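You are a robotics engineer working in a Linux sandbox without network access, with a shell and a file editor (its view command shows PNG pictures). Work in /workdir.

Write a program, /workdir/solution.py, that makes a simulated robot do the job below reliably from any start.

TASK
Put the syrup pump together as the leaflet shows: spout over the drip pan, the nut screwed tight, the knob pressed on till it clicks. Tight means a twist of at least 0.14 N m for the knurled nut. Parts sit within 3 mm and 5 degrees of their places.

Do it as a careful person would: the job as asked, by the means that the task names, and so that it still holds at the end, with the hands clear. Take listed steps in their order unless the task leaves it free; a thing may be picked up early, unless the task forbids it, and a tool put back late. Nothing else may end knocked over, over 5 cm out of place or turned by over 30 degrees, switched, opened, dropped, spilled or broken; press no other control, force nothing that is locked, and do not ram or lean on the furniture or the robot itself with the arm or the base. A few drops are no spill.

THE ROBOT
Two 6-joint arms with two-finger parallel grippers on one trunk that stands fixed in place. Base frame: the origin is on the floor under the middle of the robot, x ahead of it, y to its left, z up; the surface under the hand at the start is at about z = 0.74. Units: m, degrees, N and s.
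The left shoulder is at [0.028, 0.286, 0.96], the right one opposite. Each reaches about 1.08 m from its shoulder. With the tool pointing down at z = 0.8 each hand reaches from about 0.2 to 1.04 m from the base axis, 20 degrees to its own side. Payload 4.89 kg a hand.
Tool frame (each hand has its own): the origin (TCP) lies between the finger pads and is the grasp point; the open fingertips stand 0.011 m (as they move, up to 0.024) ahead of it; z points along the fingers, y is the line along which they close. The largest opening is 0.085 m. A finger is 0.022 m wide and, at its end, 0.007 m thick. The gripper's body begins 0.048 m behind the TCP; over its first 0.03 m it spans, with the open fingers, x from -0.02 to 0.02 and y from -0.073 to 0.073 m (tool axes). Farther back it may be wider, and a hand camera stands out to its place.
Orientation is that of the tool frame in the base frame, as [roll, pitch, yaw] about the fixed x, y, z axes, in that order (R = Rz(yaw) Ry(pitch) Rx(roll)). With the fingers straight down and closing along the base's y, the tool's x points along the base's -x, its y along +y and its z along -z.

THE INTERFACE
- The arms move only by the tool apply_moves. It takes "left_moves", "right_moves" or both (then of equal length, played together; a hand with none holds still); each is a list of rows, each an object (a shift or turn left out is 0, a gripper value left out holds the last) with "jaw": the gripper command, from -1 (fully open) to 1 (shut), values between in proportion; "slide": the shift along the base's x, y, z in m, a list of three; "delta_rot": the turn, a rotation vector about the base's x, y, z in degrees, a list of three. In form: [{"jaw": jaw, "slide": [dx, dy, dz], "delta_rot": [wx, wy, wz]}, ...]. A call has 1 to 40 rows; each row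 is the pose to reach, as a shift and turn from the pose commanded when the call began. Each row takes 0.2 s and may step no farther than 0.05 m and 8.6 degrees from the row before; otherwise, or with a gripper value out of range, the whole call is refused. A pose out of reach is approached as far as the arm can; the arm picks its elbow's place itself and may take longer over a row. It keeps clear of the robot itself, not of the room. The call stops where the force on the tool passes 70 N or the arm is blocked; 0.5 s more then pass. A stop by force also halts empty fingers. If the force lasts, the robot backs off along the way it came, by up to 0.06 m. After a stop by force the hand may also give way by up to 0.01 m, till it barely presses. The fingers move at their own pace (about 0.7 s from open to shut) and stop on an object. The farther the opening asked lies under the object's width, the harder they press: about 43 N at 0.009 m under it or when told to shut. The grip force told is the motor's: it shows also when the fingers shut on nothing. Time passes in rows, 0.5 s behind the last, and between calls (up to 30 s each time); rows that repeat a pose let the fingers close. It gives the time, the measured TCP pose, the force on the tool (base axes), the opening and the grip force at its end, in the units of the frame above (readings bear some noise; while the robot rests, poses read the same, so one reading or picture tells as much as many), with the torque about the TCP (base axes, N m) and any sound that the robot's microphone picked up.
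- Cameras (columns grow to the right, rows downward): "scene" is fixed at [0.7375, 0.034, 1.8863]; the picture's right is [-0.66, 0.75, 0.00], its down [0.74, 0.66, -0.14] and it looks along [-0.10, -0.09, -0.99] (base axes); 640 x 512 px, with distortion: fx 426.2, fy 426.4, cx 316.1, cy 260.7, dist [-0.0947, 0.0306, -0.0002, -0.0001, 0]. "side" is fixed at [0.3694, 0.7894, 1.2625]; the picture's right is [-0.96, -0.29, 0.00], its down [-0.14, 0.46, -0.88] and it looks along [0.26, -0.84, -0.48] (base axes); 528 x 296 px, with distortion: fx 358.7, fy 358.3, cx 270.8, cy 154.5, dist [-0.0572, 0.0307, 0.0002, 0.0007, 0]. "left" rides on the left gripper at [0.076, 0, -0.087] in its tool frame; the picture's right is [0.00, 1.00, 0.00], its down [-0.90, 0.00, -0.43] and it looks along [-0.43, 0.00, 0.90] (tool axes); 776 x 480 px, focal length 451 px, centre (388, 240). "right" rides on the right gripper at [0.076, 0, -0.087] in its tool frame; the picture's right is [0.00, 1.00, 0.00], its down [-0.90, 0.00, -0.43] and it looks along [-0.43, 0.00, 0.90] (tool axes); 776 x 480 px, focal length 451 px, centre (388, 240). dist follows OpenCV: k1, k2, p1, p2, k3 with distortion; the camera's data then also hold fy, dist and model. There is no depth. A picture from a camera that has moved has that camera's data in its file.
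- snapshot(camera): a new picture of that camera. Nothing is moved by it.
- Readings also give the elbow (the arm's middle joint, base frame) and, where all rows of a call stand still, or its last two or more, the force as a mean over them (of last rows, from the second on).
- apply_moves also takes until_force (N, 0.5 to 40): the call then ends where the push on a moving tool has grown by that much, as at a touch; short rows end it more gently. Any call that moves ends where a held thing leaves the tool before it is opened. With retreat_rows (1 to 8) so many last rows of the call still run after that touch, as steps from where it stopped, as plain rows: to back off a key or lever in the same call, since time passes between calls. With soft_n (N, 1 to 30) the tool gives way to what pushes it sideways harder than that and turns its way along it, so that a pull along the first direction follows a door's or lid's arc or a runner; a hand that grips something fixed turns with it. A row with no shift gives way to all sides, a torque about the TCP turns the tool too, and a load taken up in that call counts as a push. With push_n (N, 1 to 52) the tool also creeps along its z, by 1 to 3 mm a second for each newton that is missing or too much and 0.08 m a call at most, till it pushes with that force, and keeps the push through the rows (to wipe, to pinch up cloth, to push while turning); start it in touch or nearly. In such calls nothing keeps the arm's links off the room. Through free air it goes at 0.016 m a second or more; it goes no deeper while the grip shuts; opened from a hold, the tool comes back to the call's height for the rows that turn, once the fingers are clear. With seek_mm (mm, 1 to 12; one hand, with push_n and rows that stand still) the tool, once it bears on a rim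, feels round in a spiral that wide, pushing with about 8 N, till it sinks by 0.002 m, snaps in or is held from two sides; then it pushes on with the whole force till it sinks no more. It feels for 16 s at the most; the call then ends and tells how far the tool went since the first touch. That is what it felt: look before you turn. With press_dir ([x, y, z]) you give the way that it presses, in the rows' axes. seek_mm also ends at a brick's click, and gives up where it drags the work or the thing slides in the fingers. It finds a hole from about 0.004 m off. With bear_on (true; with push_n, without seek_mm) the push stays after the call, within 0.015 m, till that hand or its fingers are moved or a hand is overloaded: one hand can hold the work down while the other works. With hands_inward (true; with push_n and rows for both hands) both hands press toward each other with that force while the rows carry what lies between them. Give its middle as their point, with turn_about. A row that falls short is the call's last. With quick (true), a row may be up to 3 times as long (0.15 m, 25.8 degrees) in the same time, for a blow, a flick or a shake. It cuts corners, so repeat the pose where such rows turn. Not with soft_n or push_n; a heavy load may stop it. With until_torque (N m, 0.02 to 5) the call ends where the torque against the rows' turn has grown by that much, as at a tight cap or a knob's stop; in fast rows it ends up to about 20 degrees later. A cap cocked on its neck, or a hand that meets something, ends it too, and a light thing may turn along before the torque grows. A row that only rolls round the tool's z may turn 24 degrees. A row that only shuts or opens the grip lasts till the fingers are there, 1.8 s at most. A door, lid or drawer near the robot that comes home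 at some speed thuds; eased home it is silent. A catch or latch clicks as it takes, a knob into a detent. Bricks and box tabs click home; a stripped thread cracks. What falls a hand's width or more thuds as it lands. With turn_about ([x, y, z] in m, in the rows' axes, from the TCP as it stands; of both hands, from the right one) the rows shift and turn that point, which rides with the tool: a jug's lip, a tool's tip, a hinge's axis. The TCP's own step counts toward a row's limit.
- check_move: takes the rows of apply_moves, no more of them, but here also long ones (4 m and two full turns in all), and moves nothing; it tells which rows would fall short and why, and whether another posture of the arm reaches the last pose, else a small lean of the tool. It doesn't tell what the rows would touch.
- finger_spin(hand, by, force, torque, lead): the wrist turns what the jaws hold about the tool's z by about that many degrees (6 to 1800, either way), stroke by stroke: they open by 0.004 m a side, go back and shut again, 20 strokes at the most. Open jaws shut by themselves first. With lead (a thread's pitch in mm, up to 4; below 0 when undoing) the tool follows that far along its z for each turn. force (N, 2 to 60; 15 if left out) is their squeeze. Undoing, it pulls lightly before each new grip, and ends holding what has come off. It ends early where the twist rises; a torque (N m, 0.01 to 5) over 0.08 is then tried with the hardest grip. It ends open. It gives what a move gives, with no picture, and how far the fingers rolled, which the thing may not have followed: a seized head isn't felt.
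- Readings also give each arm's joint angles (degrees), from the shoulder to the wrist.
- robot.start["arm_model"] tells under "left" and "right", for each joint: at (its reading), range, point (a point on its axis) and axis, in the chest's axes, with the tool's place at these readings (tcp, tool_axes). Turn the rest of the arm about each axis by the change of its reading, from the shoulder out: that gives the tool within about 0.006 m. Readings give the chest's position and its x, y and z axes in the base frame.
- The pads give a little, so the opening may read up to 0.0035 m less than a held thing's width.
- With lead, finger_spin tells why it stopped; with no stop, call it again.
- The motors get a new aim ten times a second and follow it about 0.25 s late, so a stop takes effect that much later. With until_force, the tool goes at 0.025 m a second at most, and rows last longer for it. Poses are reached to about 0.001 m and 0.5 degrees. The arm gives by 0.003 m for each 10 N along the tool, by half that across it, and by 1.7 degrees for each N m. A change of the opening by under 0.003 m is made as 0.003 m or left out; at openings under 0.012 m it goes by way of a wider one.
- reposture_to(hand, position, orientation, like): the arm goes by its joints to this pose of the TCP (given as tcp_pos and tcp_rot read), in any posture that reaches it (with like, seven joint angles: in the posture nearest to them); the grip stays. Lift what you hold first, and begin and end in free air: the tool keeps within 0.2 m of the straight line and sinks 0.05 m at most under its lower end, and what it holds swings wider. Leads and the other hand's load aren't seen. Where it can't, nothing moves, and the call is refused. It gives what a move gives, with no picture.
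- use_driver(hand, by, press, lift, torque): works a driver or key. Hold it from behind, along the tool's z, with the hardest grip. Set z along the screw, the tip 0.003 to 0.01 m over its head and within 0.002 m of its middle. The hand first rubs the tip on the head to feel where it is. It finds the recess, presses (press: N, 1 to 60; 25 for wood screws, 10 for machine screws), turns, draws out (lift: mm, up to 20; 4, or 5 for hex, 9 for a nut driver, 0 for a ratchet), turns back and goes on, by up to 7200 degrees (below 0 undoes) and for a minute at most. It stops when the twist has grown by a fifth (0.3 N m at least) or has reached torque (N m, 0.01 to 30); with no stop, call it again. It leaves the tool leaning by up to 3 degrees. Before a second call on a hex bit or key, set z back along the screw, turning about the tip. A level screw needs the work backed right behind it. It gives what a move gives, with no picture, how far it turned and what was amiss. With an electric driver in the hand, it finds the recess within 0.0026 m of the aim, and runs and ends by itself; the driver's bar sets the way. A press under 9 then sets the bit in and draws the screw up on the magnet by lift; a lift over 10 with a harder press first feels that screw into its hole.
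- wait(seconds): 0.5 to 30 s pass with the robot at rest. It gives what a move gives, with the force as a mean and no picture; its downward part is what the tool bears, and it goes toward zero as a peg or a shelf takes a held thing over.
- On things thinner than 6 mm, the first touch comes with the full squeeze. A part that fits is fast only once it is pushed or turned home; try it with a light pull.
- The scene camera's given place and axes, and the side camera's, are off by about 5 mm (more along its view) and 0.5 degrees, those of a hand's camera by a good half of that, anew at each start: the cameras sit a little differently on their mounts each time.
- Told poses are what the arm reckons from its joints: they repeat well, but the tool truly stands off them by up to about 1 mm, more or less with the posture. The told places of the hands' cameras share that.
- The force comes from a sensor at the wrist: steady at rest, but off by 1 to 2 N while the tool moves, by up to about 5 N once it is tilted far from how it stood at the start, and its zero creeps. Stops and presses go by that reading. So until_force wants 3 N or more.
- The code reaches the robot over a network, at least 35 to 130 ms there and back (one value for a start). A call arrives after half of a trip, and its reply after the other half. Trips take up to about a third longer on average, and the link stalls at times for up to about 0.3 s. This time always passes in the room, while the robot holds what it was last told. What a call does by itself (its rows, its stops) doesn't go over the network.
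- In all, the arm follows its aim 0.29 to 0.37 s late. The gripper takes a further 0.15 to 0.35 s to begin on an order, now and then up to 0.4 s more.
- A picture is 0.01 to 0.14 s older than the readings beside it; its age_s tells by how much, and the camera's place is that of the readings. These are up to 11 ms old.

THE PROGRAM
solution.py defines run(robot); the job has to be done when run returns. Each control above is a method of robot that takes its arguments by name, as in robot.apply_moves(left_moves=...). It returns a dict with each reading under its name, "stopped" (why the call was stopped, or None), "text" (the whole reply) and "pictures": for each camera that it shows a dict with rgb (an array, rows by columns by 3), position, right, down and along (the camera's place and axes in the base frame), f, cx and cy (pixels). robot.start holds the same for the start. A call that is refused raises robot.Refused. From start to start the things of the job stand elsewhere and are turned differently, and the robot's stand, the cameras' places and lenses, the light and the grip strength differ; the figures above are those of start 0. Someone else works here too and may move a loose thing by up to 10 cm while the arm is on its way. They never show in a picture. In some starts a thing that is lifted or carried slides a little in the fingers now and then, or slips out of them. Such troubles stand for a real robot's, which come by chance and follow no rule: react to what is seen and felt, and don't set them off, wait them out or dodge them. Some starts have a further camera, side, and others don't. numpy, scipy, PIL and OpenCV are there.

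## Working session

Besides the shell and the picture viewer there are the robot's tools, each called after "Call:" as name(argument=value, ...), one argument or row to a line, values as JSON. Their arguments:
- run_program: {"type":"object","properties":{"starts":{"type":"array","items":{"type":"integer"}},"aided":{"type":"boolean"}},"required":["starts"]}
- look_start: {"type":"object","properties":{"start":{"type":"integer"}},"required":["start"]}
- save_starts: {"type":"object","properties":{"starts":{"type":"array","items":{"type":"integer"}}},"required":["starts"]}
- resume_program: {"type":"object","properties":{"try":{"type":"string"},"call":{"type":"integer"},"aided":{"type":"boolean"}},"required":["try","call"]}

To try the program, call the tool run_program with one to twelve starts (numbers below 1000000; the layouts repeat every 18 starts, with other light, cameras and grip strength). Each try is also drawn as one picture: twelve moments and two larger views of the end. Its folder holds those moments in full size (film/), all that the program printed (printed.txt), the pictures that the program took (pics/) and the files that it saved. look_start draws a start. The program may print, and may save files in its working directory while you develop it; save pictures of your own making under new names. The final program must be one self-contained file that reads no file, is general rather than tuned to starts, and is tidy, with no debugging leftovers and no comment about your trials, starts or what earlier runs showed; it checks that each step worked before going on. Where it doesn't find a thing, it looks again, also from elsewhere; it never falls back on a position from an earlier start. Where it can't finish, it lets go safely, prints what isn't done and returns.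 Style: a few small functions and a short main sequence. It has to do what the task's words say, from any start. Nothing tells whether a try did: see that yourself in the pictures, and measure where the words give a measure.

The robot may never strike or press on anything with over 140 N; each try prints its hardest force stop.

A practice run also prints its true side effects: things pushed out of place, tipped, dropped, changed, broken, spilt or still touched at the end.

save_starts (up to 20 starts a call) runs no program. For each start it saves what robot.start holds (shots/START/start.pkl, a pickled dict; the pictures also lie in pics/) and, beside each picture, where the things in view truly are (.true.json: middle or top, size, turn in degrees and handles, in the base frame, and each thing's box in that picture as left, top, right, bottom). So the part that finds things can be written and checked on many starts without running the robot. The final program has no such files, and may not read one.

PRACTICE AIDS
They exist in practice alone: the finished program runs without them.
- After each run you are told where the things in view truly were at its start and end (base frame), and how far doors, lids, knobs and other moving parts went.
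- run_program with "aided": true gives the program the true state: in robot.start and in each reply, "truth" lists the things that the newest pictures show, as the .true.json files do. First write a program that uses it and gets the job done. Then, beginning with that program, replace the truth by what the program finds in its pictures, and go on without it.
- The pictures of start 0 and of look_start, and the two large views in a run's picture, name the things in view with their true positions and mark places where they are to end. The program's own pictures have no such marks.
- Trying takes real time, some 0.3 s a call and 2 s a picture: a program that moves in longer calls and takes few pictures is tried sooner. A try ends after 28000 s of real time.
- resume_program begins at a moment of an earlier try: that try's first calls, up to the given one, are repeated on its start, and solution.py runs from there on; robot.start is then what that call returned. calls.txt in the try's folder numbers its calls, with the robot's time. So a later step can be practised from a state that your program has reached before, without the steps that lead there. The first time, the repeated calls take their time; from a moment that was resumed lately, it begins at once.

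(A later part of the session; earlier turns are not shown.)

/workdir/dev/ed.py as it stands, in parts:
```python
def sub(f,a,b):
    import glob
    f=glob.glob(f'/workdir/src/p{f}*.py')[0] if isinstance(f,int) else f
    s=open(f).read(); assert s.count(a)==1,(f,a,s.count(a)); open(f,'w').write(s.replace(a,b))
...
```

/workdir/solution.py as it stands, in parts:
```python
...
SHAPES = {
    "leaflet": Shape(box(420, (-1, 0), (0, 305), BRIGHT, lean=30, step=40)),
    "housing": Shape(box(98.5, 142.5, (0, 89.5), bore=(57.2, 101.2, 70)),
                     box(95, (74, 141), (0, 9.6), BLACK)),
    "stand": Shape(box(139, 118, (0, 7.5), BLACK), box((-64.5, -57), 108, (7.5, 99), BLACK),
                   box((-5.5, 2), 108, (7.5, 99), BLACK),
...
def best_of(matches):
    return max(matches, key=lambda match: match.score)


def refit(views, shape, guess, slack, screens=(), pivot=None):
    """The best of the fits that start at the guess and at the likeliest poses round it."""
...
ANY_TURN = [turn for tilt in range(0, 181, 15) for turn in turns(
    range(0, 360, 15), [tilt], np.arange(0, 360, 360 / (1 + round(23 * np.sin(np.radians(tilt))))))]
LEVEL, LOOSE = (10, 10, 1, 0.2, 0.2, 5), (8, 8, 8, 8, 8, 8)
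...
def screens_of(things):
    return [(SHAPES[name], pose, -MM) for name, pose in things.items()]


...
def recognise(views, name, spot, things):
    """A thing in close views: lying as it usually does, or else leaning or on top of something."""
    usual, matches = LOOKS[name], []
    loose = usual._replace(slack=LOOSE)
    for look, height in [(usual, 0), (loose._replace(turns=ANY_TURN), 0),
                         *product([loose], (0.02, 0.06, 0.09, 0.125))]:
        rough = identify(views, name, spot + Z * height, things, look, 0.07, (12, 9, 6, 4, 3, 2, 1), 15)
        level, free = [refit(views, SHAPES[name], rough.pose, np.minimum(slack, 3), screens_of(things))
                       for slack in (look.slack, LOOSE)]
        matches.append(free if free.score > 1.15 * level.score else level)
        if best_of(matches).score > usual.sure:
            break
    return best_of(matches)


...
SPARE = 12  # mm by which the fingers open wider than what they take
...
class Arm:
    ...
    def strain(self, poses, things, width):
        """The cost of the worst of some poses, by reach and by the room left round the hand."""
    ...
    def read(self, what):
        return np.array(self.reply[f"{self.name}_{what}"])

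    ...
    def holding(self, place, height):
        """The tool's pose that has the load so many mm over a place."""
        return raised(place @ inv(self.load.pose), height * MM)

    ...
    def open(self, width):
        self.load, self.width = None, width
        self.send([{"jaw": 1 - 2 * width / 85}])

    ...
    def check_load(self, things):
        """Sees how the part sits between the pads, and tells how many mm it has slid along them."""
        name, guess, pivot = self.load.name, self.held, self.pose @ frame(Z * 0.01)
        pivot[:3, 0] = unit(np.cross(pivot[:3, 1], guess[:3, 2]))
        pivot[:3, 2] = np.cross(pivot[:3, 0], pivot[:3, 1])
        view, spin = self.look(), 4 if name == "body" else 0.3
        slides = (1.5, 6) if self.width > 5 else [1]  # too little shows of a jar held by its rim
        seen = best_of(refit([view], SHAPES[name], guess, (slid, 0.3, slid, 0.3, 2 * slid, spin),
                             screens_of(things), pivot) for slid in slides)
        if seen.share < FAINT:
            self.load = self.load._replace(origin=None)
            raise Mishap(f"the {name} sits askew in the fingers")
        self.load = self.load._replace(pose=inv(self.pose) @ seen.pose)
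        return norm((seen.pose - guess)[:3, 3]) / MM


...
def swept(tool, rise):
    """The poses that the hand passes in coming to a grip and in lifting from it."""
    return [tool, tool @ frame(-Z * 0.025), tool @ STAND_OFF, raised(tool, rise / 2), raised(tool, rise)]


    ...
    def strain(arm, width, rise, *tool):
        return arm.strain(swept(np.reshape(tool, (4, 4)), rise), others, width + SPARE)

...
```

```bash
cd /workdir; cat src/p5*.py src/p6*.py
```

```text
# ---------------------------------------------------------------- keeping track of the things

# A part goes `depth` mm into the mouth of its base; the last `tight` mm are a close fit, and
# within the last `safe` mm it may be let go. It is felt in with `touch` N and pressed with `force`.
Step = namedtuple("Step", "base mouth depth tight safe touch force spins")
STEPS = {
    "jar": Step("housing", (0, 0, 91), 70, 70, 40, 6, 8, (0, 180)),
    "body": Step("jar", (0, 0, 100), 84.4, 6, 5, 6, 6, [0]),
    "plunger": Step("body", (0, -20, 44.7), 64.7, 64.7, 59, 17, 25, ALL_ROUND),
    "nut": Step("plunger", (0, 0, 115), 62, 48, 40, 5, 3, ALL_ROUND),
    "knob": Step("plunger", (0, 0, 115), 12, 12, 7, 6, 40, ALL_ROUND),
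}


def alike(name, pose):
    """The poses that differ from one only by the part's symmetry."""
    return [pose @ frame(turn=Z * spin) for spin in STEPS[name].spins]


class Bench:
    """The arms, and where each thing was last seen."""

    def __init__(self, robot):
        self.robot, self.arms = robot, [Arm(robot, "left"), Arm(robot, "right")]
        self.things, self.fitted, self.scene_error, self.scene = {}, [], np.eye(4), None

    def park(self, but=None):
        for arm in self.arms:
            if arm is not but:
                arm.travel(arm.home, self.things)

    def look_from(self, arm, pose):
        self.park(but=arm)
        while arm.clearance(arm.joints(pose), self.things, arm.width, arm.load) < 0.02:
            pose = raised(pose, 0.02)
        arm.travel(pose, self.things)
        return arm.look()

    def overviews(self):
        """Pictures of the table: from the scene camera, then from the hands."""
        self.park()
        self.scene = View(self.robot.snapshot(camera="scene")["pictures"]["scene"])
        self.scene.pose = self.scene_error @ self.scene.pose
        self.scene.screens.append((SHOULDERS, np.eye(4), 0))
        yield self.scene
        for arm, x, y in product(self.arms, (0.35, 0.65), (0.5, 0.15)):
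            yield self.look_from(arm, frame((x, -y * arm.side, 1.15)) @ DOWN)

    def survey(self):
        """Keeps what still lies where it was, and seeks the rest."""
        view = next(self.overviews())
        for name, pose in without(self.things, *self.fitted).items():
            screens = screens_of(without(self.things, name))
            seen = fit([view], SHAPES[name], pose, LEVEL, (5, 3, 2, 1.5, 1), screens)
            if seen.share < FAINT or norm((seen.pose - pose)[:3, 3]) > 0.015:
                del self.things[name]
        for name in without(SHAPES, *self.things):
            for pose in guesses(view, name, self.things)[:1]:
                self.things[name] = pose

    def close_views(self, name, pose, side=(0, 0, 0)):
        self.things[name] = pose
        try:
            return [self.look_from(*where) for where in viewpoints(self.arms, name, self.things, side)]
        finally:
            del self.things[name]

    def remeasure(self, views, names, slack):
        for name in names:
            seen = refit(views, SHAPES[name], self.things[name], np.minimum(slack, LOOKS[name].slack),
                         screens_of(without(self.things, name)))
            if seen.share > (FAINT if name in self.fitted else LIKELY):
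                self.things[name] = seen.pose

    def sightings(self, name, known):
        """Follows one lead after another, and gives what close views show at each."""
        fresh = (pose for view in self.overviews() for pose in guesses(view, name, self.things))
        tried = []
        for lead in chain(known, fresh):
            spot = under(name, lead)
            if all(norm(spot - other) > 0.03 for other in tried):
                tried.append(spot)
                views = self.close_views(name, lead)
                yield recognise(views, name, spot, self.things), views

    def find_mouth(self, pose):
        """Looks at the four narrow sides of the jar, whose outlines are all alike."""
        middle = pose @ frame(SHAPES["jar"].middle)
        sides = [displaced(pose, middle, np.r_[0, 0, 0, X * angle]) for angle in range(0, 360, 90)]
        sides.sort(key=lambda side: side[2, 2])
        return max(sides, key=lambda side: openness(self.close_views("jar", side, side[:3, 2]), side))

    def locate(self, name):
        """Measures a thing and its neighbours from near by."""
        known, found = [self.things.pop(name)] if name in self.things else [], []
        for match, views in islice(self.sightings(name, known), 6):
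            if match.score > 0.7 * LOOKS[name].sure:
                found.append((-match.score, match.pose, views))
            if match.score > LOOKS[name].sure:
                break
        if not found:
            raise Mishap(f"the {name} is nowhere to be seen")
        _, pose, views = cheapest(found)[0]
        if name == "jar" and (pose[2, 2] < 0.9 or openness(views, pose) < 0.1):
            pose = self.find_mouth(pose)
        near = [other for other, place in without(self.things, *self.fitted).items()
                if gap(pose[None, :3, 3], {other: place}, 0.15) < 0]
        self.things[name] = pose
        self.remeasure(views, near, 6)

    def get_bearings(self):
        """Measures the housing, by it how far the scene camera is off, and then the stand."""
        self.survey()
        rough = self.things.get("housing")
        self.locate("housing")
        self.fitted = ["housing"]
        if rough is not None and norm((self.things["housing"] - rough)[:3, 3]) < 0.04:
            self.scene_error = frame((self.things["housing"] - rough)[:3, 3])
        self.things = {"housing": self.things["housing"]}
        self.survey()
        with suppress(Mishap):
            self.locate("stand")

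    def seat(self, name):
        step = STEPS[name]
        mouth = put(self.things[step.base], np.multiply(step.mouth, MM))
        sunk = step.depth * MM + SHAPES[name].skin[:, 2].min()
        return frame(mouth - Z * sunk, Z * turn_of(self.things["housing"]))

    def height(self, name):
        """How many mm a part stands over its seat; endless unless it is in line with it."""
        if name not in self.things:
            return np.inf
        off = inv(self.seat(name)) @ self.things[name]
        if norm(off[:2, 3]) > 6 * MM or off[2, 2] < 0.98 or off[2, 3] > STEPS[name].depth * MM:
            return np.inf
        return np.inf if name == "body" and off[0, 0] < 0.995 else off[2, 3] / MM

    def inspect(self, name):
        """Looks whether a part is in the pump, and tells how many mm it stands over its seat."""
        self.things.pop(name, None)
        depth, lean = STEPS[name].depth * MM, 2.5 if name == "plunger" else 0.5
        views = self.close_views(name, raised(self.seat(name), depth))
        poses = [raised(self.seat(name), height) for height in np.arange(0, depth, 0.01)]
        seen = best_of(refit(views, SHAPES[name], pose, (2, 2, 4, lean, lean, 1), screens_of(self.things), pose)
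                       for pose in poses)
        if seen.share > LIKELY:
            self.things[name] = seen.pose
            self.remeasure(views, [STEPS[name].base], (2, 2, 1, 0.2, 0.2, 1))
        return self.height(name)

    def sight(self, arm, pose):
        """Measures the pump with the hand that carries the next part, looking past that part."""
        views = []
        for side in (-0.08, 0.08):
            views.append(self.look_from(arm, pose @ frame(Y * side)))
            views[-1].screens.append((SHAPES[arm.load.name], arm.held, 3 * MM))
        self.remeasure(views, [STEPS[arm.load.name].base], (2, 2, 1, 0.2, 0.2, 1))

    def in_the_way(self, name):
        """The loose parts that lie over a part or over its seat."""
        def room(pose, other, heights):
            path = np.vstack([put(raised(pose, height), SHAPES[name].skin) for height in heights])
            return gap(path, {other: self.things[other]})
        pose, lift = self.things[name], np.arange(0, 0.2, 0.004)
        return [other for other in without(self.things, name, "leaflet", "stand", *self.fitted)
                if room(self.seat(name), other, lift) < 3 * MM
                or room(pose, other, lift) < min(room(pose, other, [0]), 0) - 2 * MM]

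    def free_spot(self, name, pose):
        """A handy place on the table with room all round."""
        skins = [put(place, SHAPES[other].skin) for other, place in without(self.things, name).items()]
        room = KDTree(np.vstack(skins)[:, :2]).query(WORKTOP[:, :2])[0]
        off_table = (self.scene.sample(self.scene.table(), WORKTOP) == 0) | ~self.scene.shows(WORKTOP)
        room = np.minimum(room, KDTree(WORKTOP[off_table]).query(WORKTOP)[0] + 0.04)
        way = norm(WORKTOP - under(name, pose), axis=1)
        return WORKTOP[np.argmax(np.minimum(room, 0.19) - way / 20 - abs(WORKTOP[:, 0] - HANDY) / 8)]

    def plan_fitting(self, name, things):
        seats = [(0, seat) for seat in alike(name, self.seat(name))]
        return plan_move(self.arms, name, things, seats, (STEPS[name].depth + 10) * MM)

    def plan_aside(self, name):
        """A move to a free place, where the part lies as well as can be for fitting it later."""
        spot, goals = self.free_spot(name, self.things[name]), []
        for place in (resting(SHAPES[name], turn, spot) for turn in RESTS[name]):
            later = self.plan_fitting(name, {**self.things, name: place}).cost if self.due(name) else 0
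            cost = min(later, 30 - 10 * place[2, 2]) + 2 * place[0, 2]
            goals += [(cost, goal) for goal in alike(name, place)]
        return plan_move(self.arms, name, self.things, goals, 0.05)

    def due(self, name):
        return STEPS[name].base in self.fitted


# ---------------------------------------------------------------- the work

TIGHT = 0.28  # N m, twice the least twist asked for
SEATED = 3.5  # mm
ATTEMPTS = 10
DOWNWARD = {"press_dir": [0, 0, -1]}


def approach(bench, arm, tool, width):
    bench.park(but=arm)
    arm.open(width)
    arm.travel(tool @ STAND_OFF, bench.things)


def shove(bench, name):
    """Pushes a part that no grip fits out into the open, with shut fingers."""
    arm, start, end = plan_shove(bench.arms, name, bench.things)
    approach(bench, arm, start, 0)
    if not arm.shift(start, 4 * MM, until_force=4):
        arm.shift(end, 4 * MM, until_force=4)
        arm.shift(start)
    arm.let_go()


def take(bench, name, plan):
    """Picks a part up, after a last look that it is still there."""
    arm, pose = plan.arm, bench.things[name]
    approach(bench, arm, pose @ plan.grip, plan.width + SPARE)
    seen = refit([arm.look()], SHAPES[name], pose, (1.5, 1.5, 0.3, 0.3, 0.3, 1),
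                 screens_of(without(bench.things, name)))
    if seen.share < FAINT or norm((seen.pose - pose)[:3, 3]) > 6 * MM:
        raise Mishap(f"the {name} has been moved")
    tool = seen.pose @ plan.grip
    arm.shift(tool @ frame(-Z * 0.05))
    if arm.shift(tool, 4 * MM, until_force=5) or abs(arm.shut() - plan.width) > 2.5:
        arm.let_go()
        raise Mishap(f"the fingers missed the {name}")
    arm.width, arm.load = plan.width, Load(name, inv(plan.grip), seen.pose)
    del bench.things[name]
    if name == "plunger" and pose[2, 2] > 0.95:  # leaning, it would jam in its socket
        lean = np.degrees(np.cross(pose[:3, 2], Z))
        arm.shift(displaced(tool, frame(put(pose, Z * 0.01)), np.r_[0, 0, 1, lean]), 3 * MM)
    arm.shift(raised(arm.pose, 0.05), 5 * MM)
    arm.check_load(bench.things)


def put_down(bench, arm, place):
    """Lowers the part in a hand till it stands, and lets it go."""
    arm.travel(arm.holding(place, 100), bench.things)
    arm.shift(arm.holding(place, -30), 4 * MM, until_force=4)
    release(bench, arm)


def release(bench, arm):
    bench.things[arm.load.name] = arm.held
    arm.let_go()


def straighten(arm, seat):
    """Swings a long part upright, about its foot in the hole."""
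    foot = raised(seat, (arm.held - seat)[2, 3])
    lean = np.degrees(np.cross((arm.held - foot)[:3, 3], Z) / (arm.pose - foot)[2, 3])
    tool = displaced(arm.pose, frame(foot[:3, 3]), np.r_[0, 0, 0, lean])
    arm.shift(tool)
    arm.load = arm.load._replace(pose=inv(tool) @ foot)


def lower(bench, arm, seat, step):
    """Feels the held part into its seat; tells whether it is in far enough to be let go."""
    def height():
        return (arm.held - seat)[2, 3] / MM

    arm.check_load(bench.things)
    arm.shift(arm.holding(seat, step.depth + 8))
    if arm.shift(arm.holding(seat, step.tight + 8), 4 * MM, until_force=5):
        return False
    for _ in range(3):
        arm.poise(arm.holding(seat, step.tight + 4))
        if arm.check_load(bench.things) < 1.5:
            break
    arm.press(arm.holding(seat, step.tight - 7), step.touch)
    if height() > max(step.tight - 5, step.safe):
        arm.send([{"slide": [0, 0, 0]}] * 2, push_n=step.touch + 3, seek_mm=4, **DOWNWARD)
        if arm.load.name == "plunger" and height() < step.safe:
            straighten(arm, seat)
    arm.shift(raised(arm.pose, -max(height() - 3, 0) * MM), 2 * MM, until_force=step.touch)
    return height() < step.safe


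def insert(bench, name, plan):
    """Lines the held part up with its seat, lowers it and presses it home."""
    arm, step, spin = plan.arm, STEPS[name], inv(bench.seat(name)) @ plan.goal
    for _ in range(4):
        bench.sight(arm, arm.holding(plan.goal, step.depth + 45))
        seat = bench.seat(name) @ spin
        if arm.strain([arm.holding(seat, step.depth)], {}, arm.width) == np.inf:
            break
        arm.travel(arm.holding(seat, step.depth + 20), bench.things)
        if lower(bench, arm, seat, step):
            arm.press(arm.holding(seat, -3), step.force)
            return release(bench, arm)
        arm.shift(raised(arm.pose, (step.depth + 15) * MM - (arm.held - seat)[2, 3]), 4 * MM)
    raise Mishap(f"the {name} does not go in")


@contextmanager
def hand_round(bench, name, height):
    """Keeps open fingers round a part in the pump; gives the arm and its run of grips there."""
    place = frame(bench.things[name][:3, 3] + Z * height * MM)
    arm, run = plan_strokes(bench.arms, place, without(bench.things, name, "plunger"))
    approach(bench, arm, run[0], ROOMY)
    try:
        if arm.shift(run[0], 4 * MM, until_force=5):
            raise Mishap(f"the fingers missed the {name}")
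        yield arm, run
    finally:
        arm.let_go()


def stroke(arm, axis, angle):
    """Turns the nut clockwise by up to an angle; tells whether it has come tight."""
    slack = arm.read("moment")[2]
    if abs(arm.shut() - 37.5) > 2.5:
        raise Mishap("the fingers missed the nut")
    about = {"turn_about": [*(axis - arm.pose[:2, 3]), 0]}
    rows = [{"delta_rot": [0, 0, -turn]} for turn in range(8, angle - 23, 8)]
    if arm.send(rows, push_n=5, until_torque=0.15, **about, **DOWNWARD):
        for _ in range(9):
            arm.send([{"delta_rot": [0, 0, -3]}], **about)
            if arm.read("moment")[2] - slack > TIGHT:
                return True
    return False


def screw(bench):
    """Screws the nut down, stroke by stroke; tells whether it has come tight."""
    with hand_round(bench, "nut", 12) as (arm, run):
        for _ in range(2500 // (8 * len(run) - 32)):
            if stroke(arm, bench.things["nut"][:2, 3], 8 * len(run) - 8):
                return True
            arm.open(ROOMY)
            sunk = arm.pose[2, 3] - run[0][2, 3]
            turned = np.argmin([abs(arm.joints(tool) - arm.joints(arm.pose)).max() for tool in run])
            arm.follow([raised(tool, sunk) for tool in run[turned::-1]])
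    return False


def push_home(bench, name):
    """Centres a part that stands proud by gripping it from two sides in turn, and presses it down."""
    with hand_round(bench, name, HOLDS[name][0][1][2]) as (arm, run):
        arm.shut()
        arm.open(ROOMY)
        arm.follow(run[:12])
        arm.poise(run[:12][-1])
        arm.shut()
        arm.press(raised(arm.pose, -(bench.height(name) + 4) * MM), STEPS[name].force + 10)
    return True


def next_move(bench, name):
    """The part to move now, and how: to its seat if that can be done, or else something aside."""
    movers = bench.in_the_way(name)
    if not movers:
        plan = bench.plan_fitting(name, bench.things)
        if plan.arm:
            return name, plan, True
        loose = [other for other in without(bench.things, name, *bench.fitted) if other in STEPS]
        movers = [other for other in loose if bench.plan_fitting(name, without(bench.things, other)).arm]
        skin = put(bench.things[name], SHAPES[name].skin)
        movers += [name, *(other for other in loose if gap(skin, {other: bench.things[other]}) < 0.05)]
    for mover in movers:
        if mover != name:
            bench.locate(mover)
        plan = bench.plan_aside(mover)
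        if plan.arm:
            return mover, plan, False
    return name, NO_PLAN, False


def fetch(bench, name):
    """Fits a loose part, or first moves what hinders that; tells whether it went to the pump."""
    bench.survey()
    bench.locate(name)
    mover, plan, to_seat = next_move(bench, name)
    if not plan.arm:
        shove(bench, mover)
        return False
    take(bench, mover, plan)
    if to_seat:
        with suppress(Dropped):  # it may have fallen into its seat, which is looked at next
            insert(bench, name, plan)
    else:
        put_down(bench, plan.arm, plan.goal)
    return to_seat


def advance(bench, name):
    """Does the next thing that a part needs; tells whether it is now seen to be fitted."""
    if bench.height(name) > (SEATED if name in ("jar", "body") else STEPS[name].depth):
        if not fetch(bench, name):
            return False
        fast = name != "nut"
    else:
        fast = screw(bench) if name == "nut" else push_home(bench, name)
    if name == "knob":
        fast = any(arm.clicked() for arm in bench.arms)
    return bool(bench.inspect(name) < SEATED and fast)


def free_hands(bench):
    """Puts a part that is still in a hand back where it was, or else on a free spot."""
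    for arm in (arm for arm in bench.arms if arm.load):
        name, _, place = arm.load
        if place is None or arm.strain(swept(arm.holding(place, 0), 0.1), bench.things, arm.width + SPARE) == np.inf:
            place = resting(SHAPES[name], arm.held, bench.free_spot(name, arm.held))
        put_down(bench, arm, place)


def persist(bench, action, *arguments):
    """Repeats an action, with the hands emptied first, till it tells that it is done."""
    for _ in range(ATTEMPTS):
        try:
            free_hands(bench)
            if action(bench, *arguments) is not False:
                return True
        except (Mishap, bench.robot.Refused) as trouble:
            print("Trying again:", trouble)
    return False


def run(robot):
    bench = Bench(robot)
    if persist(bench, Bench.get_bearings):
        for name in STEPS:
            if not persist(bench, advance, name):
                break
            bench.fitted.append(name)
    persist(bench, Bench.park)
    missing = without(STEPS, *bench.fitted)
    print(f"Not fitted: {', '.join(missing)}." if missing else "The pump is put together.")
```

```bash
cd /workdir; cat dev/build.sh dev/ed.py dev/brief.sh dev/logwrap.py; cat dev/t_load2.py; ls runs | tail -30
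```

```text
cd /workdir; cat src/p[1-9]*.py dev/trace.py dev/logwrap.py > solution.py; python3 -c "import solution" && wc -l src/*.py | tail -1; rm -rf __pycache__
def sub(f,a,b):
    import glob
    f=glob.glob(f'/workdir/src/p{f}*.py')[0] if isinstance(f,int) else f
    s=open(f).read(); assert s.count(a)==1,(f,a,s.count(a)); open(f,'w').write(s.replace(a,b))
def between(f,a,b,new):
    import glob
    f=glob.glob(f'/workdir/src/p{f}*.py')[0]; s=open(f).read(); i=s.index(a); j=s.index(b,i) if b else len(s); open(f,'w').write(s[:i]+new+s[j:])
for d in /workdir/runs/$1; do echo "== $(basename $d)"; grep -E "PLAN|Trying|SEEK|STOPPED|HEARD|SHORT|REFUSED|lower False|\] inspect|calls|Not fitted" $d/trace.txt | grep -v "it sank and" | sed -E "s/the (left|right) tool went since the first touch//; s/stopped in row//" | cut -c1-${2:-130}; done


import pickle, time, traceback, builtins
TAG=['']; LOG=[]; _run=run; _F=[]; HOOK=[]
def print(*a):
    if not _F: _F.append(open('trace.txt','w'))
    builtins.print(*a,file=_F[0],flush=True)
def _pack(o):
    c=dict(o); c['pictures']={n:dict(p,rgb=cv2.imencode('.jpg',p['rgb'],[1,97,cv2.IMWRITE_JPEG_SAMPLING_FACTOR,0x111111])[1]) for n,p in (o.get('pictures') or {}).items()}
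    globals().get('TR',{}).update({t['name']:t for t in o.get('truth') or []})
    return c
class _Abort(Exception): pass
class _Robot:
    def __init__(s,r): s.r=r; s.start=r.start; s.Refused=r.Refused; s.last=r.start
    def __getattr__(s,name):
        def f(**k):
            if time.process_time()>1800 or s.last['clock']>3600: raise _Abort()
            for h in HOOK: h(name,k)
            try: o=getattr(s.r,name)(**k)
            except s.Refused as e:
                print('REFUSED',name,e); raise
            if 'left_tcp_pos' in o: s.last=o
            LOG.append((name,k,_pack(o),TAG[0])); n=f'[{len(LOG)-1} {TAG[0]}]'
            if o.get('stopped') and ' asked' not in o['stopped']: print(n,'STOPPED:',o['stopped'][:110])
            if 'seek_mm' in k: print(n,'SEEK',[l for l in o['text'].split('\n') if 'first touch' in l])
            if o.get('heard'): print(n,'HEARD:',o['heard'])
            for l in o.get('text','').split('\n'):
                if 'out of reach' in l: print(n,'SHORT',l[:200])
            return o
        return f
def run(robot):
    global BOT
    BOT=_Robot(robot); LOG.append(('start',{},_pack(robot.start),''))
    try: _run(BOT)
    except _Abort: print('ABORT')
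    finally:
        pickle.dump(LOG,open('log.pkl','wb')); pickle.dump(globals().get('FITS'),open('fits.pkl','wb')); print('calls',len(LOG),'pictures',sum(l[0]=='snapshot' for l in LOG),'clock',BOT.last['clock'],'cpu',round(time.process_time()))
        builtins.print(open('trace.txt').read().split('\n')[-3][:100])
exec(open('/workdir/dev/lib.py').read())
def job(a):
    name,r=a; o=[]
    for run,c,tag,V,T,g,sh,tr in logged([r],name,lambda tag,nv:'check_load' in tag):
        if not tr or sh<.2 or (name=='jar' and abs((inv(g)@V[0].tool)[1,3])>.045): continue
        pivot=V[0].tool@frame(Z*.01); pivot[:3,0]=unit(np.cross(pivot[:3,1],g[:3,2])); pivot[:3,2]=np.cross(pivot[:3,0],pivot[:3,1])
        M=[refit(V,SHAPES[name],g,(s,.3,s,.3,2*s,4 if name=='body' else .3),(),pivot) for s in (1.5,6)]
        err=lambda T:norm(put(T,SHAPES[name].middle)-tr['centre'])*1000
        o.append((name,run,c,err(g),M[0].score,err(M[0].pose),M[1].score,err(M[1].pose)))
    return o
runs=[os.path.basename(d) for r in sys.argv[1:] for d in sorted(glob.glob('/workdir/runs/'+r))]
R=sum(Pool(2).map(job,[(n,r) for n in STEPS for r in runs],1),[]); pickle.dump(R,open('/tmp/load2.pkl','wb'))
E=np.array([r[3:] for r in R])
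for k in (0,.1,.2,.3,.5,.8,1.2,99):
    e=np.where(E[:,3]>E[:,1]+k,E[:,4],E[:,2]); print(k,len(e),e.mean().round(2),[(e>t).sum().item() for t in (2.5,3.5,5)])
for r in R:
    if r[6]>r[4] and abs(r[5]-r[7])>2: print(r[0],r[1][2:3]+r[1][-3:],r[2],np.round(r[3:],1),end='; ')
025_start70
025_start71
026_start73
026_start77
026_start79
026_start83
026_start84
026_start87
027_start72
027_start74
027_start75
027_start76
027_start77
027_start78
027_start80
027_start81
027_start82
027_start83
028_start72
028_start74
028_start75
028_start76
028_start78
028_start80
028_start81
028_start82
028_start85
028_start86
028_start88
028_start89
```

```bash
cd /workdir; cp -r src /tmp/src_028; python3 - <<'E'
exec(open('dev/ed.py').read())
sub(3,'''        seen = best_of(refit([view], SHAPES[name], guess, (slid, 0.3, slid, 0.3, 2 * slid, spin),
                             screens_of(things), pivot) for slid in slides)
''','''        fits = [refit([view], SHAPES[name], guess, (slid, 0.3, slid, 0.3, 2 * slid, spin),
                      screens_of(things), pivot) for slid in slides]
        seen = fits[-1] if fits[-1].score > fits[0].score + 0.8 else fits[0]
''')
sub(2,'''    loose = usual._replace(slack=LOOSE)
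    for look, height in [(usual, 0), (loose._replace(turns=ANY_TURN), 0),
                         *product([loose], (0.02, 0.06, 0.09, 0.125))]:
''','''    perched, leaning = usual._replace(slack=LOOSE), usual._replace(slack=LOOSE, turns=ANY_TURN)
    for look, height in [(usual, 0), (leaning, 0), *product([perched], (0.02, 0.06, 0.09, 0.125)),
                         (leaning, 0.04), (leaning, 0.08)]:
''')
sub(6,'''        name, _, place = arm.load
        if place is None or arm.strain(swept(arm.holding(place, 0), 0.1), bench.things, arm.width + SPARE) == np.inf:
''','''        name, _, place = arm.load
        way = [] if place is None else swept(arm.holding(place, 0), 0.1)
        if not way or arm.strain(way, bench.things, arm.width + SPARE) == np.inf:
''')
E
awk 'length>108{print FILENAME": "FNR": "length}' src/*.py; cat src/p[1-9]*.py > solution.py; python3 -c "import solution"; python3 -m pyflakes solution.py 2>&1 | head; rm -rf __pycache__
```

```text
src/p3_arm.py: 144: 112
src/p3_arm.py: 189: 109
src/p4_plan.py: 14: 109
src/p4_plan.py: 54: 113
src/p4_plan.py: 125: 110
src/p5_bench.py: 147: 112
python3.13: No module named pyflakes
```

Call:
run_program(
  starts=[90,91,92,93,94,95,96,97,98,99,100,101],
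  aided=false,
)

```text
start 90: the program ran to its end; ended at 751 s after 367 calls; force stops 0; side effects: none; picture: runs/029_start90/film.png
truly, at the start (base frame, m): syrup jar middle [0.633, 0.136, 0.79], turned -14.0 degrees; pump body middle [0.712, -0.427, 0.766], turned -15.0 degrees; plunger middle [0.647, -0.256, 0.805], turned -69.0 degrees; knurled nut middle [0.515, 0.292, 0.749], turned 163.0 degrees; pump knob middle [0.411, -0.365, 0.754], turned -57.0 degrees; pump stand middle [0.63, -0.211, 0.79], turned -69.0 degrees
truly, at the end (base frame, m): syrup jar middle [0.62, -0.02, 0.81], turned 90.0 degrees; pump body middle [0.589, -0.02, 0.841], turned -91.0 degrees; plunger middle [0.64, -0.021, 0.897], turned 112.0 degrees; knurled nut middle [0.64, -0.021, 0.902], turned -18.0 degrees; pump knob middle [0.64, -0.021, 0.957], turned -26.0 degrees
The pump is put together.

start 91: the program ran to its end; ended at 1005 s after 404 calls; force stops 0; side effects: none; picture: runs/029_start91/film.png
truly, at the start (base frame, m): syrup jar middle [0.837, 0.078, 0.79], turned 20.0 degrees; pump body middle [0.703, -0.175, 0.772], turned 167.0 degrees; plunger middle [0.79, -0.173, 0.806], turned -103.0 degrees; knurled nut middle [0.805, 0.188, 0.749], turned -164.0 degrees; pump knob middle [0.801, -0.308, 0.754], turned 17.0 degrees; pump stand middle [0.793, -0.123, 0.79], turned -103.0 degrees
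truly, at the end (base frame, m): syrup jar middle [0.72, 0.08, 0.81], turned 89.0 degrees; pump body middle [0.689, 0.081, 0.841], turned -92.0 degrees; plunger middle [0.74, 0.08, 0.897], turned 136.0 degrees; knurled nut middle [0.74, 0.079, 0.902], turned 165.0 degrees; pump knob middle [0.74, 0.08, 0.957], turned 137.0 degrees
The pump is put together.

start 92: the program ran to its end; ended at 772 s after 375 calls; force stops 0; side effects: none; picture: runs/029_start92/film.png
truly, at the start (base frame, m): syrup jar middle [0.691, 0.046, 0.79], turned 74.0 degrees; pump body middle [0.881, 0.023, 0.766], turned -177.0 degrees; plunger middle [0.713, -0.334, 0.805], turned -76.0 degrees; knurled nut middle [0.57, 0.175, 0.749], turned 37.0 degrees; pump knob middle [0.642, -0.586, 0.754], turned -123.0 degrees; pump stand middle [0.702, -0.288, 0.79], turned -76.0 degrees
truly, at the end (base frame, m): syrup jar middle [0.77, -0.12, 0.81], turned -91.0 degrees; pump body middle [0.738, -0.119, 0.841], turned -92.0 degrees; plunger middle [0.79, -0.121, 0.897], turned 112.0 degrees; knurled nut middle [0.789, -0.121, 0.902], turned 128.0 degrees; pump knob middle [0.79, -0.121, 0.957], turned -123.0 degrees
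The pump is put together.

start 93: the program ran to its end; ended at 740 s after 362 calls; force stops 0; side effects: none; picture: runs/029_start93/film.png
truly, at the start (base frame, m): syrup jar middle [0.82, 0.187, 0.79], turned 71.0 degrees; pump body middle [0.821, 0.077, 0.766], turned 93.0 degrees; plunger middle [0.761, -0.277, 0.805], turned -70.0 degrees; knurled nut middle [0.826, 0.274, 0.749], turned 115.0 degrees; pump knob middle [0.957, -0.293, 0.754], turned -10.0 degrees; pump stand middle [0.745, -0.232, 0.79], turned -70.0 degrees
truly, at the end (base frame, m): syrup jar middle [0.821, -0.069, 0.81], turned 90.0 degrees; pump body middle [0.79, -0.069, 0.841], turned -91.0 degrees; plunger middle [0.841, -0.07, 0.897], turned 7.0 degrees; knurled nut middle [0.841, -0.07, 0.902], turned 56.0 degrees; pump knob middle [0.841, -0.07, 0.957], turned -9.0 degrees
The pump is put together.

start 94: the program ran to its end; ended at 773 s after 369 calls; force stops 0; side effects: none; picture: runs/029_start94/film.png
truly, at the start (base frame, m): syrup jar middle [0.743, 0.335, 0.79], turned 133.0 degrees; pump body middle [0.816, 0.225, 0.766], turned 142.0 degrees; plunger middle [0.806, -0.199, 0.805], turned -105.0 degrees; knurled nut middle [0.928, 0.489, 0.749], turned 55.0 degrees; pump knob middle [0.811, -0.318, 0.754], turned -4.0 degrees; pump stand middle [0.818, -0.153, 0.79], turned -105.0 degrees
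truly, at the end (base frame, m): syrup jar middle [0.82, 0.03, 0.81], turned -91.0 degrees; pump body middle [0.789, 0.031, 0.841], turned -92.0 degrees; plunger middle [0.84, 0.029, 0.897], turned 34.0 degrees; knurled nut middle [0.84, 0.029, 0.902], turned 173.0 degrees; pump knob middle [0.84, 0.029, 0.957], turned 26.0 degrees
The pump is put together.

start 95: the program ran to its end; ended at 794 s after 368 calls; force stops 0; side effects: none; picture: runs/029_start95/film.png
truly, at the start (base frame, m): syrup jar middle [0.908, 0.342, 0.79], turned 154.0 degrees; pump body middle [0.817, -0.273, 0.772], turned 63.0 degrees; plunger middle [0.882, -0.204, 0.806], turned -55.0 degrees; knurled nut middle [0.759, 0.212, 0.749], turned -10.0 degrees; pump knob middle [0.826, -0.541, 0.754], turned 18.0 degrees; pump stand middle [0.857, -0.171, 0.79], turned -57.0 degrees
truly, at the end (base frame, m): syrup jar middle [0.77, -0.02, 0.81], turned -91.0 degrees; pump body middle [0.738, -0.019, 0.841], turned -92.0 degrees; plunger middle [0.79, -0.02, 0.897], turned -154.0 degrees; knurled nut middle [0.789, -0.021, 0.902], turned -107.0 degrees; pump knob middle [0.79, -0.02, 0.957], turned 109.0 degrees
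The pump is put together.

start 96: the program ran to its end; ended at 1744 s after 564 calls; force stops 0; side effects: sy plunger on the floor; picture: runs/029_start96/film.png
truly, at the start (base frame, m): syrup jar middle [0.884, 0.245, 0.79], turned -111.0 degrees; pump body middle [0.793, 0.158, 0.766], turned 78.0 degrees; plunger middle [0.778, -0.314, 0.805], turned -62.0 degrees; knurled nut middle [0.638, 0.164, 0.749], turned 173.0 degrees; pump knob middle [0.685, -0.529, 0.754], turned 59.0 degrees; pump stand middle [0.755, -0.272, 0.79], turned -62.0 degrees
truly, at the end (base frame, m): syrup jar middle [0.82, -0.071, 0.81], turned -90.0 degrees; pump body middle [0.789, -0.07, 0.841], turned -90.0 degrees; plunger middle [0.235, -0.176, 0.01], turned 55.0 degrees; knurled nut middle [0.638, 0.164, 0.749], turned 173.0 degrees; pump knob middle [0.685, -0.529, 0.754], turned 59.0 degrees
Trying again: the plunger left the fingers
Trying again: the plunger left the fingers
Trying again: the plunger is nowhere to be seen
Trying again: the plunger is nowhere to be seen
Trying again: the plunger is nowhere to be seen
Trying again: the plunger is nowhere to be seen
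Trying again: no hand gets at the plunger
Trying again: the plunger is nowhere to be seen
Not fitted: plunger, nut, knob.

start 97: the program ran to its end; ended at 805 s after 379 calls; force stops 0; side effects: none; picture: runs/029_start97/film.png
truly, at the start (base frame, m): syrup jar middle [0.663, 0.127, 0.79], turned -27.0 degrees; pump body middle [0.534, -0.262, 0.766], turned -157.0 degrees; plunger middle [0.782, -0.293, 0.805], turned -94.0 degrees; knurled nut middle [0.659, 0.353, 0.749], turned 72.0 degrees; pump knob middle [0.697, -0.424, 0.754], turned 18.0 degrees; pump stand middle [0.785, -0.245, 0.79], turned -94.0 degrees
truly, at the end (base frame, m): syrup jar middle [0.72, -0.07, 0.81], turned -91.0 degrees; pump body middle [0.688, -0.069, 0.841], turned -92.0 degrees; plunger middle [0.739, -0.07, 0.897], turned 12.0 degrees; knurled nut middle [0.739, -0.071, 0.902], turned -77.0 degrees; pump knob middle [0.739, -0.07, 0.957], turned 102.0 degrees
Trying again: the body left the fingers
The pump is put together.

start 98: the program ran to its end; ended at 910 s after 418 calls; force stops 0; side effects: none; picture: runs/029_start98/film.png
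truly, at the start (base frame, m): syrup jar middle [0.768, 0.194, 0.79], turned -173.0 degrees; pump body middle [0.631, -0.267, 0.766], turned -58.0 degrees; plunger middle [0.783, -0.297, 0.805], turned -93.0 degrees; knurled nut middle [0.656, 0.186, 0.749], turned 168.0 degrees; pump knob middle [0.614, -0.357, 0.754], turned 143.0 degrees; pump stand middle [0.786, -0.249, 0.79], turned -93.0 degrees
truly, at the end (base frame, m): syrup jar middle [0.72, -0.07, 0.81], turned 90.0 degrees; pump body middle [0.689, -0.069, 0.841], turned -91.0 degrees; plunger middle [0.74, -0.07, 0.897], turned 109.0 degrees; knurled nut middle [0.74, -0.07, 0.902], turned 17.0 degrees; pump knob middle [0.74, -0.07, 0.957], turned 82.0 degrees
The pump is put together.

start 99: the program ran to its end; ended at 776 s after 364 calls; force stops 0; side effects: none; picture: runs/029_start99/film.png
truly, at the start (base frame, m): syrup jar middle [0.714, 0.235, 0.79], turned -136.0 degrees; pump body middle [0.89, -0.05, 0.766], turned 142.0 degrees; plunger middle [0.755, -0.188, 0.805], turned -90.0 degrees; knurled nut middle [0.622, 0.14, 0.749], turned 88.0 degrees; pump knob middle [0.675, -0.261, 0.754], turned -166.0 degrees; pump stand middle [0.755, -0.14, 0.79], turned -90.0 degrees
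truly, at the end (base frame, m): syrup jar middle [0.72, 0.03, 0.81], turned 90.0 degrees; pump body middle [0.689, 0.031, 0.841], turned -91.0 degrees; plunger middle [0.74, 0.03, 0.897], turned 110.0 degrees; knurled nut middle [0.74, 0.03, 0.902], turned -125.0 degrees; pump knob middle [0.74, 0.03, 0.957], turned -75.0 degrees
The pump is put together.

start 100: the program ran to its end; ended at 870 s after 425 calls; force stops 0; side effects: none; picture: runs/029_start100/film.png
truly, at the start (base frame, m): syrup jar middle [0.397, -0.048, 0.79], turned 80.0 degrees; pump body middle [0.437, -0.165, 0.765], turned -99.0 degrees; plunger middle [0.694, -0.344, 0.805], turned -92.0 degrees; knurled nut middle [0.543, 0.058, 0.749], turned 146.0 degrees; pump knob middle [0.594, -0.424, 0.754], turned 40.0 degrees; pump stand middle [0.696, -0.296, 0.79], turned -92.0 degrees; leaflet middle [0.902, -0.013, 0.873], turned -89.0 degrees
truly, at the end (base frame, m): syrup jar middle [0.62, -0.12, 0.81], turned -91.0 degrees; pump body middle [0.588, -0.119, 0.841], turned -92.0 degrees; plunger middle [0.639, -0.121, 0.898], turned 61.0 degrees; knurled nut middle [0.639, -0.12, 0.902], turned 105.0 degrees; pump knob middle [0.639, -0.121, 0.957], turned 12.0 degrees
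Trying again: the nut left the fingers
Trying again: the knob left the fingers
The pump is put together.

start 101: the program ran to its end; ended at 800 s after 385 calls; force stops 0; side effects: none; picture: runs/029_start101/film.png
truly, at the start (base frame, m): syrup jar middle [0.632, 0.367, 0.79], turned 45.0 degrees; pump body middle [0.425, -0.297, 0.766], turned 7.0 degrees; plunger middle [0.584, -0.348, 0.805], turned -88.0 degrees; knurled nut middle [0.723, 0.067, 0.749], turned 0.0 degrees; pump knob middle [0.712, -0.443, 0.754], turned -151.0 degrees; pump stand middle [0.583, -0.3, 0.79], turned -88.0 degrees
truly, at the end (base frame, m): syrup jar middle [0.67, -0.12, 0.81], turned 89.0 degrees; pump body middle [0.639, -0.119, 0.841], turned -92.0 degrees; plunger middle [0.69, -0.121, 0.897], turned 175.0 degrees; knurled nut middle [0.69, -0.121, 0.902], turned -92.0 degrees; pump knob middle [0.69, -0.121, 0.957], turned -59.0 degrees
Trying again: the jar has been moved
Trying again: the knob left the fingers
The pump is put together.
```

View /workdir/runs/029_start96/film.png

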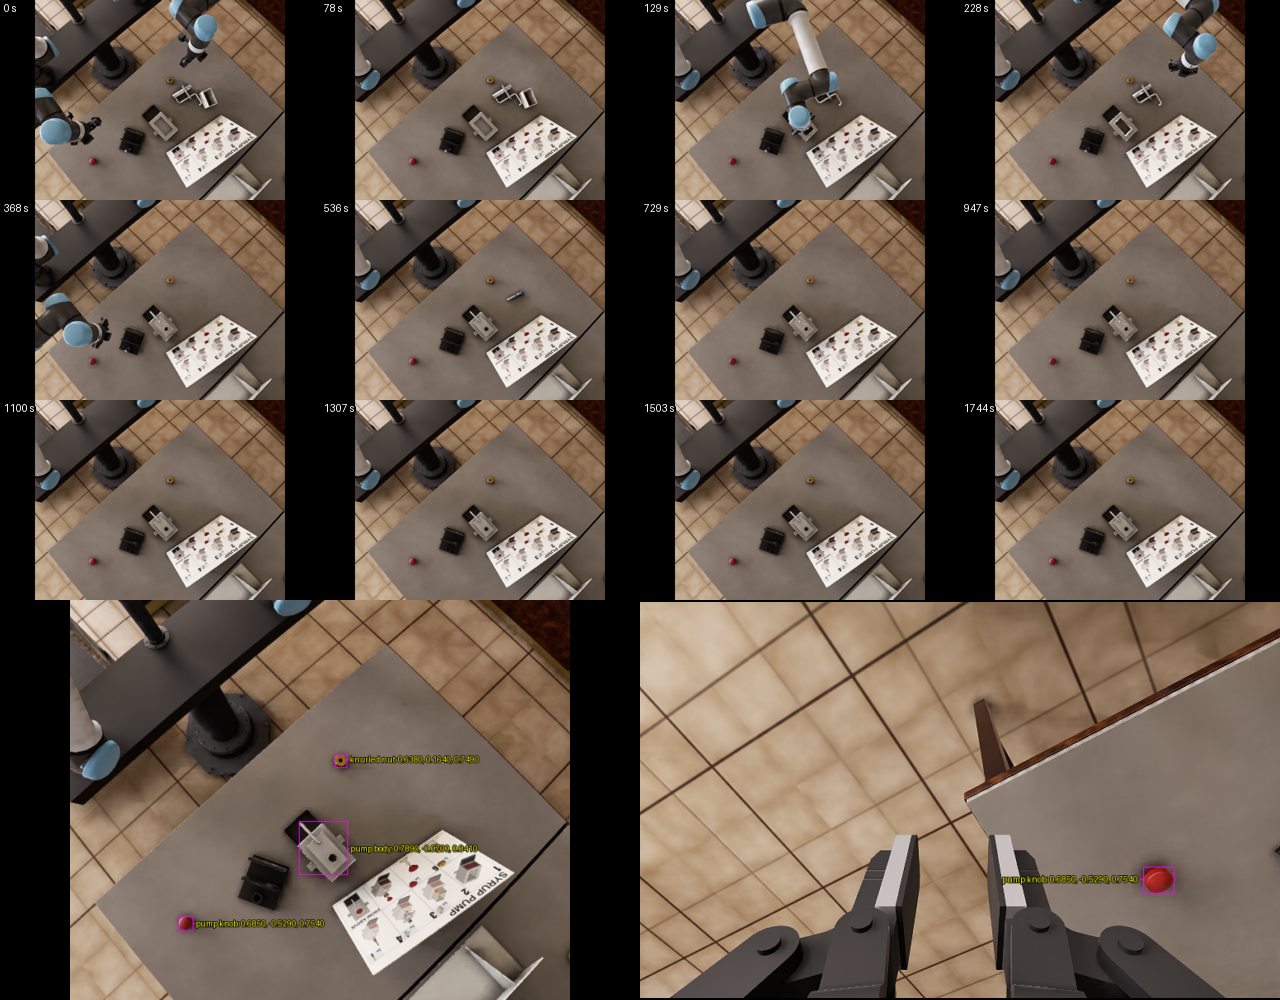

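```bash
cd /workdir; ls runs/029_start96 runs/029_start96/pics | head -150 | tr '\n' ' '; echo; sed -n 1,5p runs/029_start96/calls.txt | cut -c1-250; grep -n -i -E "left the|thud|stop" runs/029_start96/calls.txt | cut -c1-250 | head -30
```

```text
runs/029_start96: calls.txt film film.png pics printed.txt solution.py  runs/029_start96/pics: 000_left.json 000_left.png 000_right.json 000_right.png 000_scene.json 000_scene.png 000_side.json 000_side.png 004_scene.json 004_scene.png 008_right.json 008_right.png 011_right.json 011_right.png 014_scene.json 014_scene.png 018_right.json 018_right.png 021_right.json 021_right.png 024_scene.json 024_scene.png 028_left.json 028_left.png 031_left.json 031_left.png 036_left.json 036_left.png 044_left.json 044_left.png 048_left.json 048_left.png 051_left.json 051_left.png 055_left.json 055_left.png 063_left.json 063_left.png 091_left.json 091_left.png 094_left.json 094_left.png 098_scene.json 098_scene.png 101_left.json 101_left.png 104_left.json 104_left.png 110_left.json 110_left.png 117_left.json 117_left.png 122_left.json 122_left.png 125_left.json 125_left.png 128_left.json 128_left.png 136_left.json 136_left.png 141_left.json 141_left.png 147_left.json 147_left.png 171_left.json 171_left.png 174_left.json 174_left.png 177_scene.json 177_scene.png 180_right.json 180_right.png 183_right.json 183_right.png 188_right.json 188_right.png 195_right.json 195_right.png 201_right.json 201_right.png 204_right.json 204_right.png 208_scene.json 208_scene.png 211_right.json 211_right.png 214_right.json 214_right.png 219_right.json 219_right.png 227_scene.json 227_scene.png 230_right.json 230_right.png 233_right.json 233_right.png 239_right.json 239_right.png 245_right.json 245_right.png 251_scene.json 251_scene.png 254_left.json 254_left.png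 257_left.json 257_left.png 261_left.json 261_left.png 268_left.json 268_left.png 274_left.json 274_left.png 277_left.json 277_left.png 279_scene.json 279_scene.png 282_right.json 282_right.png 285_right.json 285_right.png 288_scene.json 288_scene.png 291_left.json 291_left.png 294_left.json 294_left.png 298_right.json 298_right.png 301_right.json 301_right.png 305_right.json 305_right.png 308_right.json 308_right.png 313_left.json 313_left.png 316_left.json 316_left.png 320_right.json 320_right.png 324_right.json 
1 4.7 s apply_moves
2 8.0 s apply_moves
3 8.0 s snapshot
4 25.5 s apply_moves
5 26.6 s wait
```

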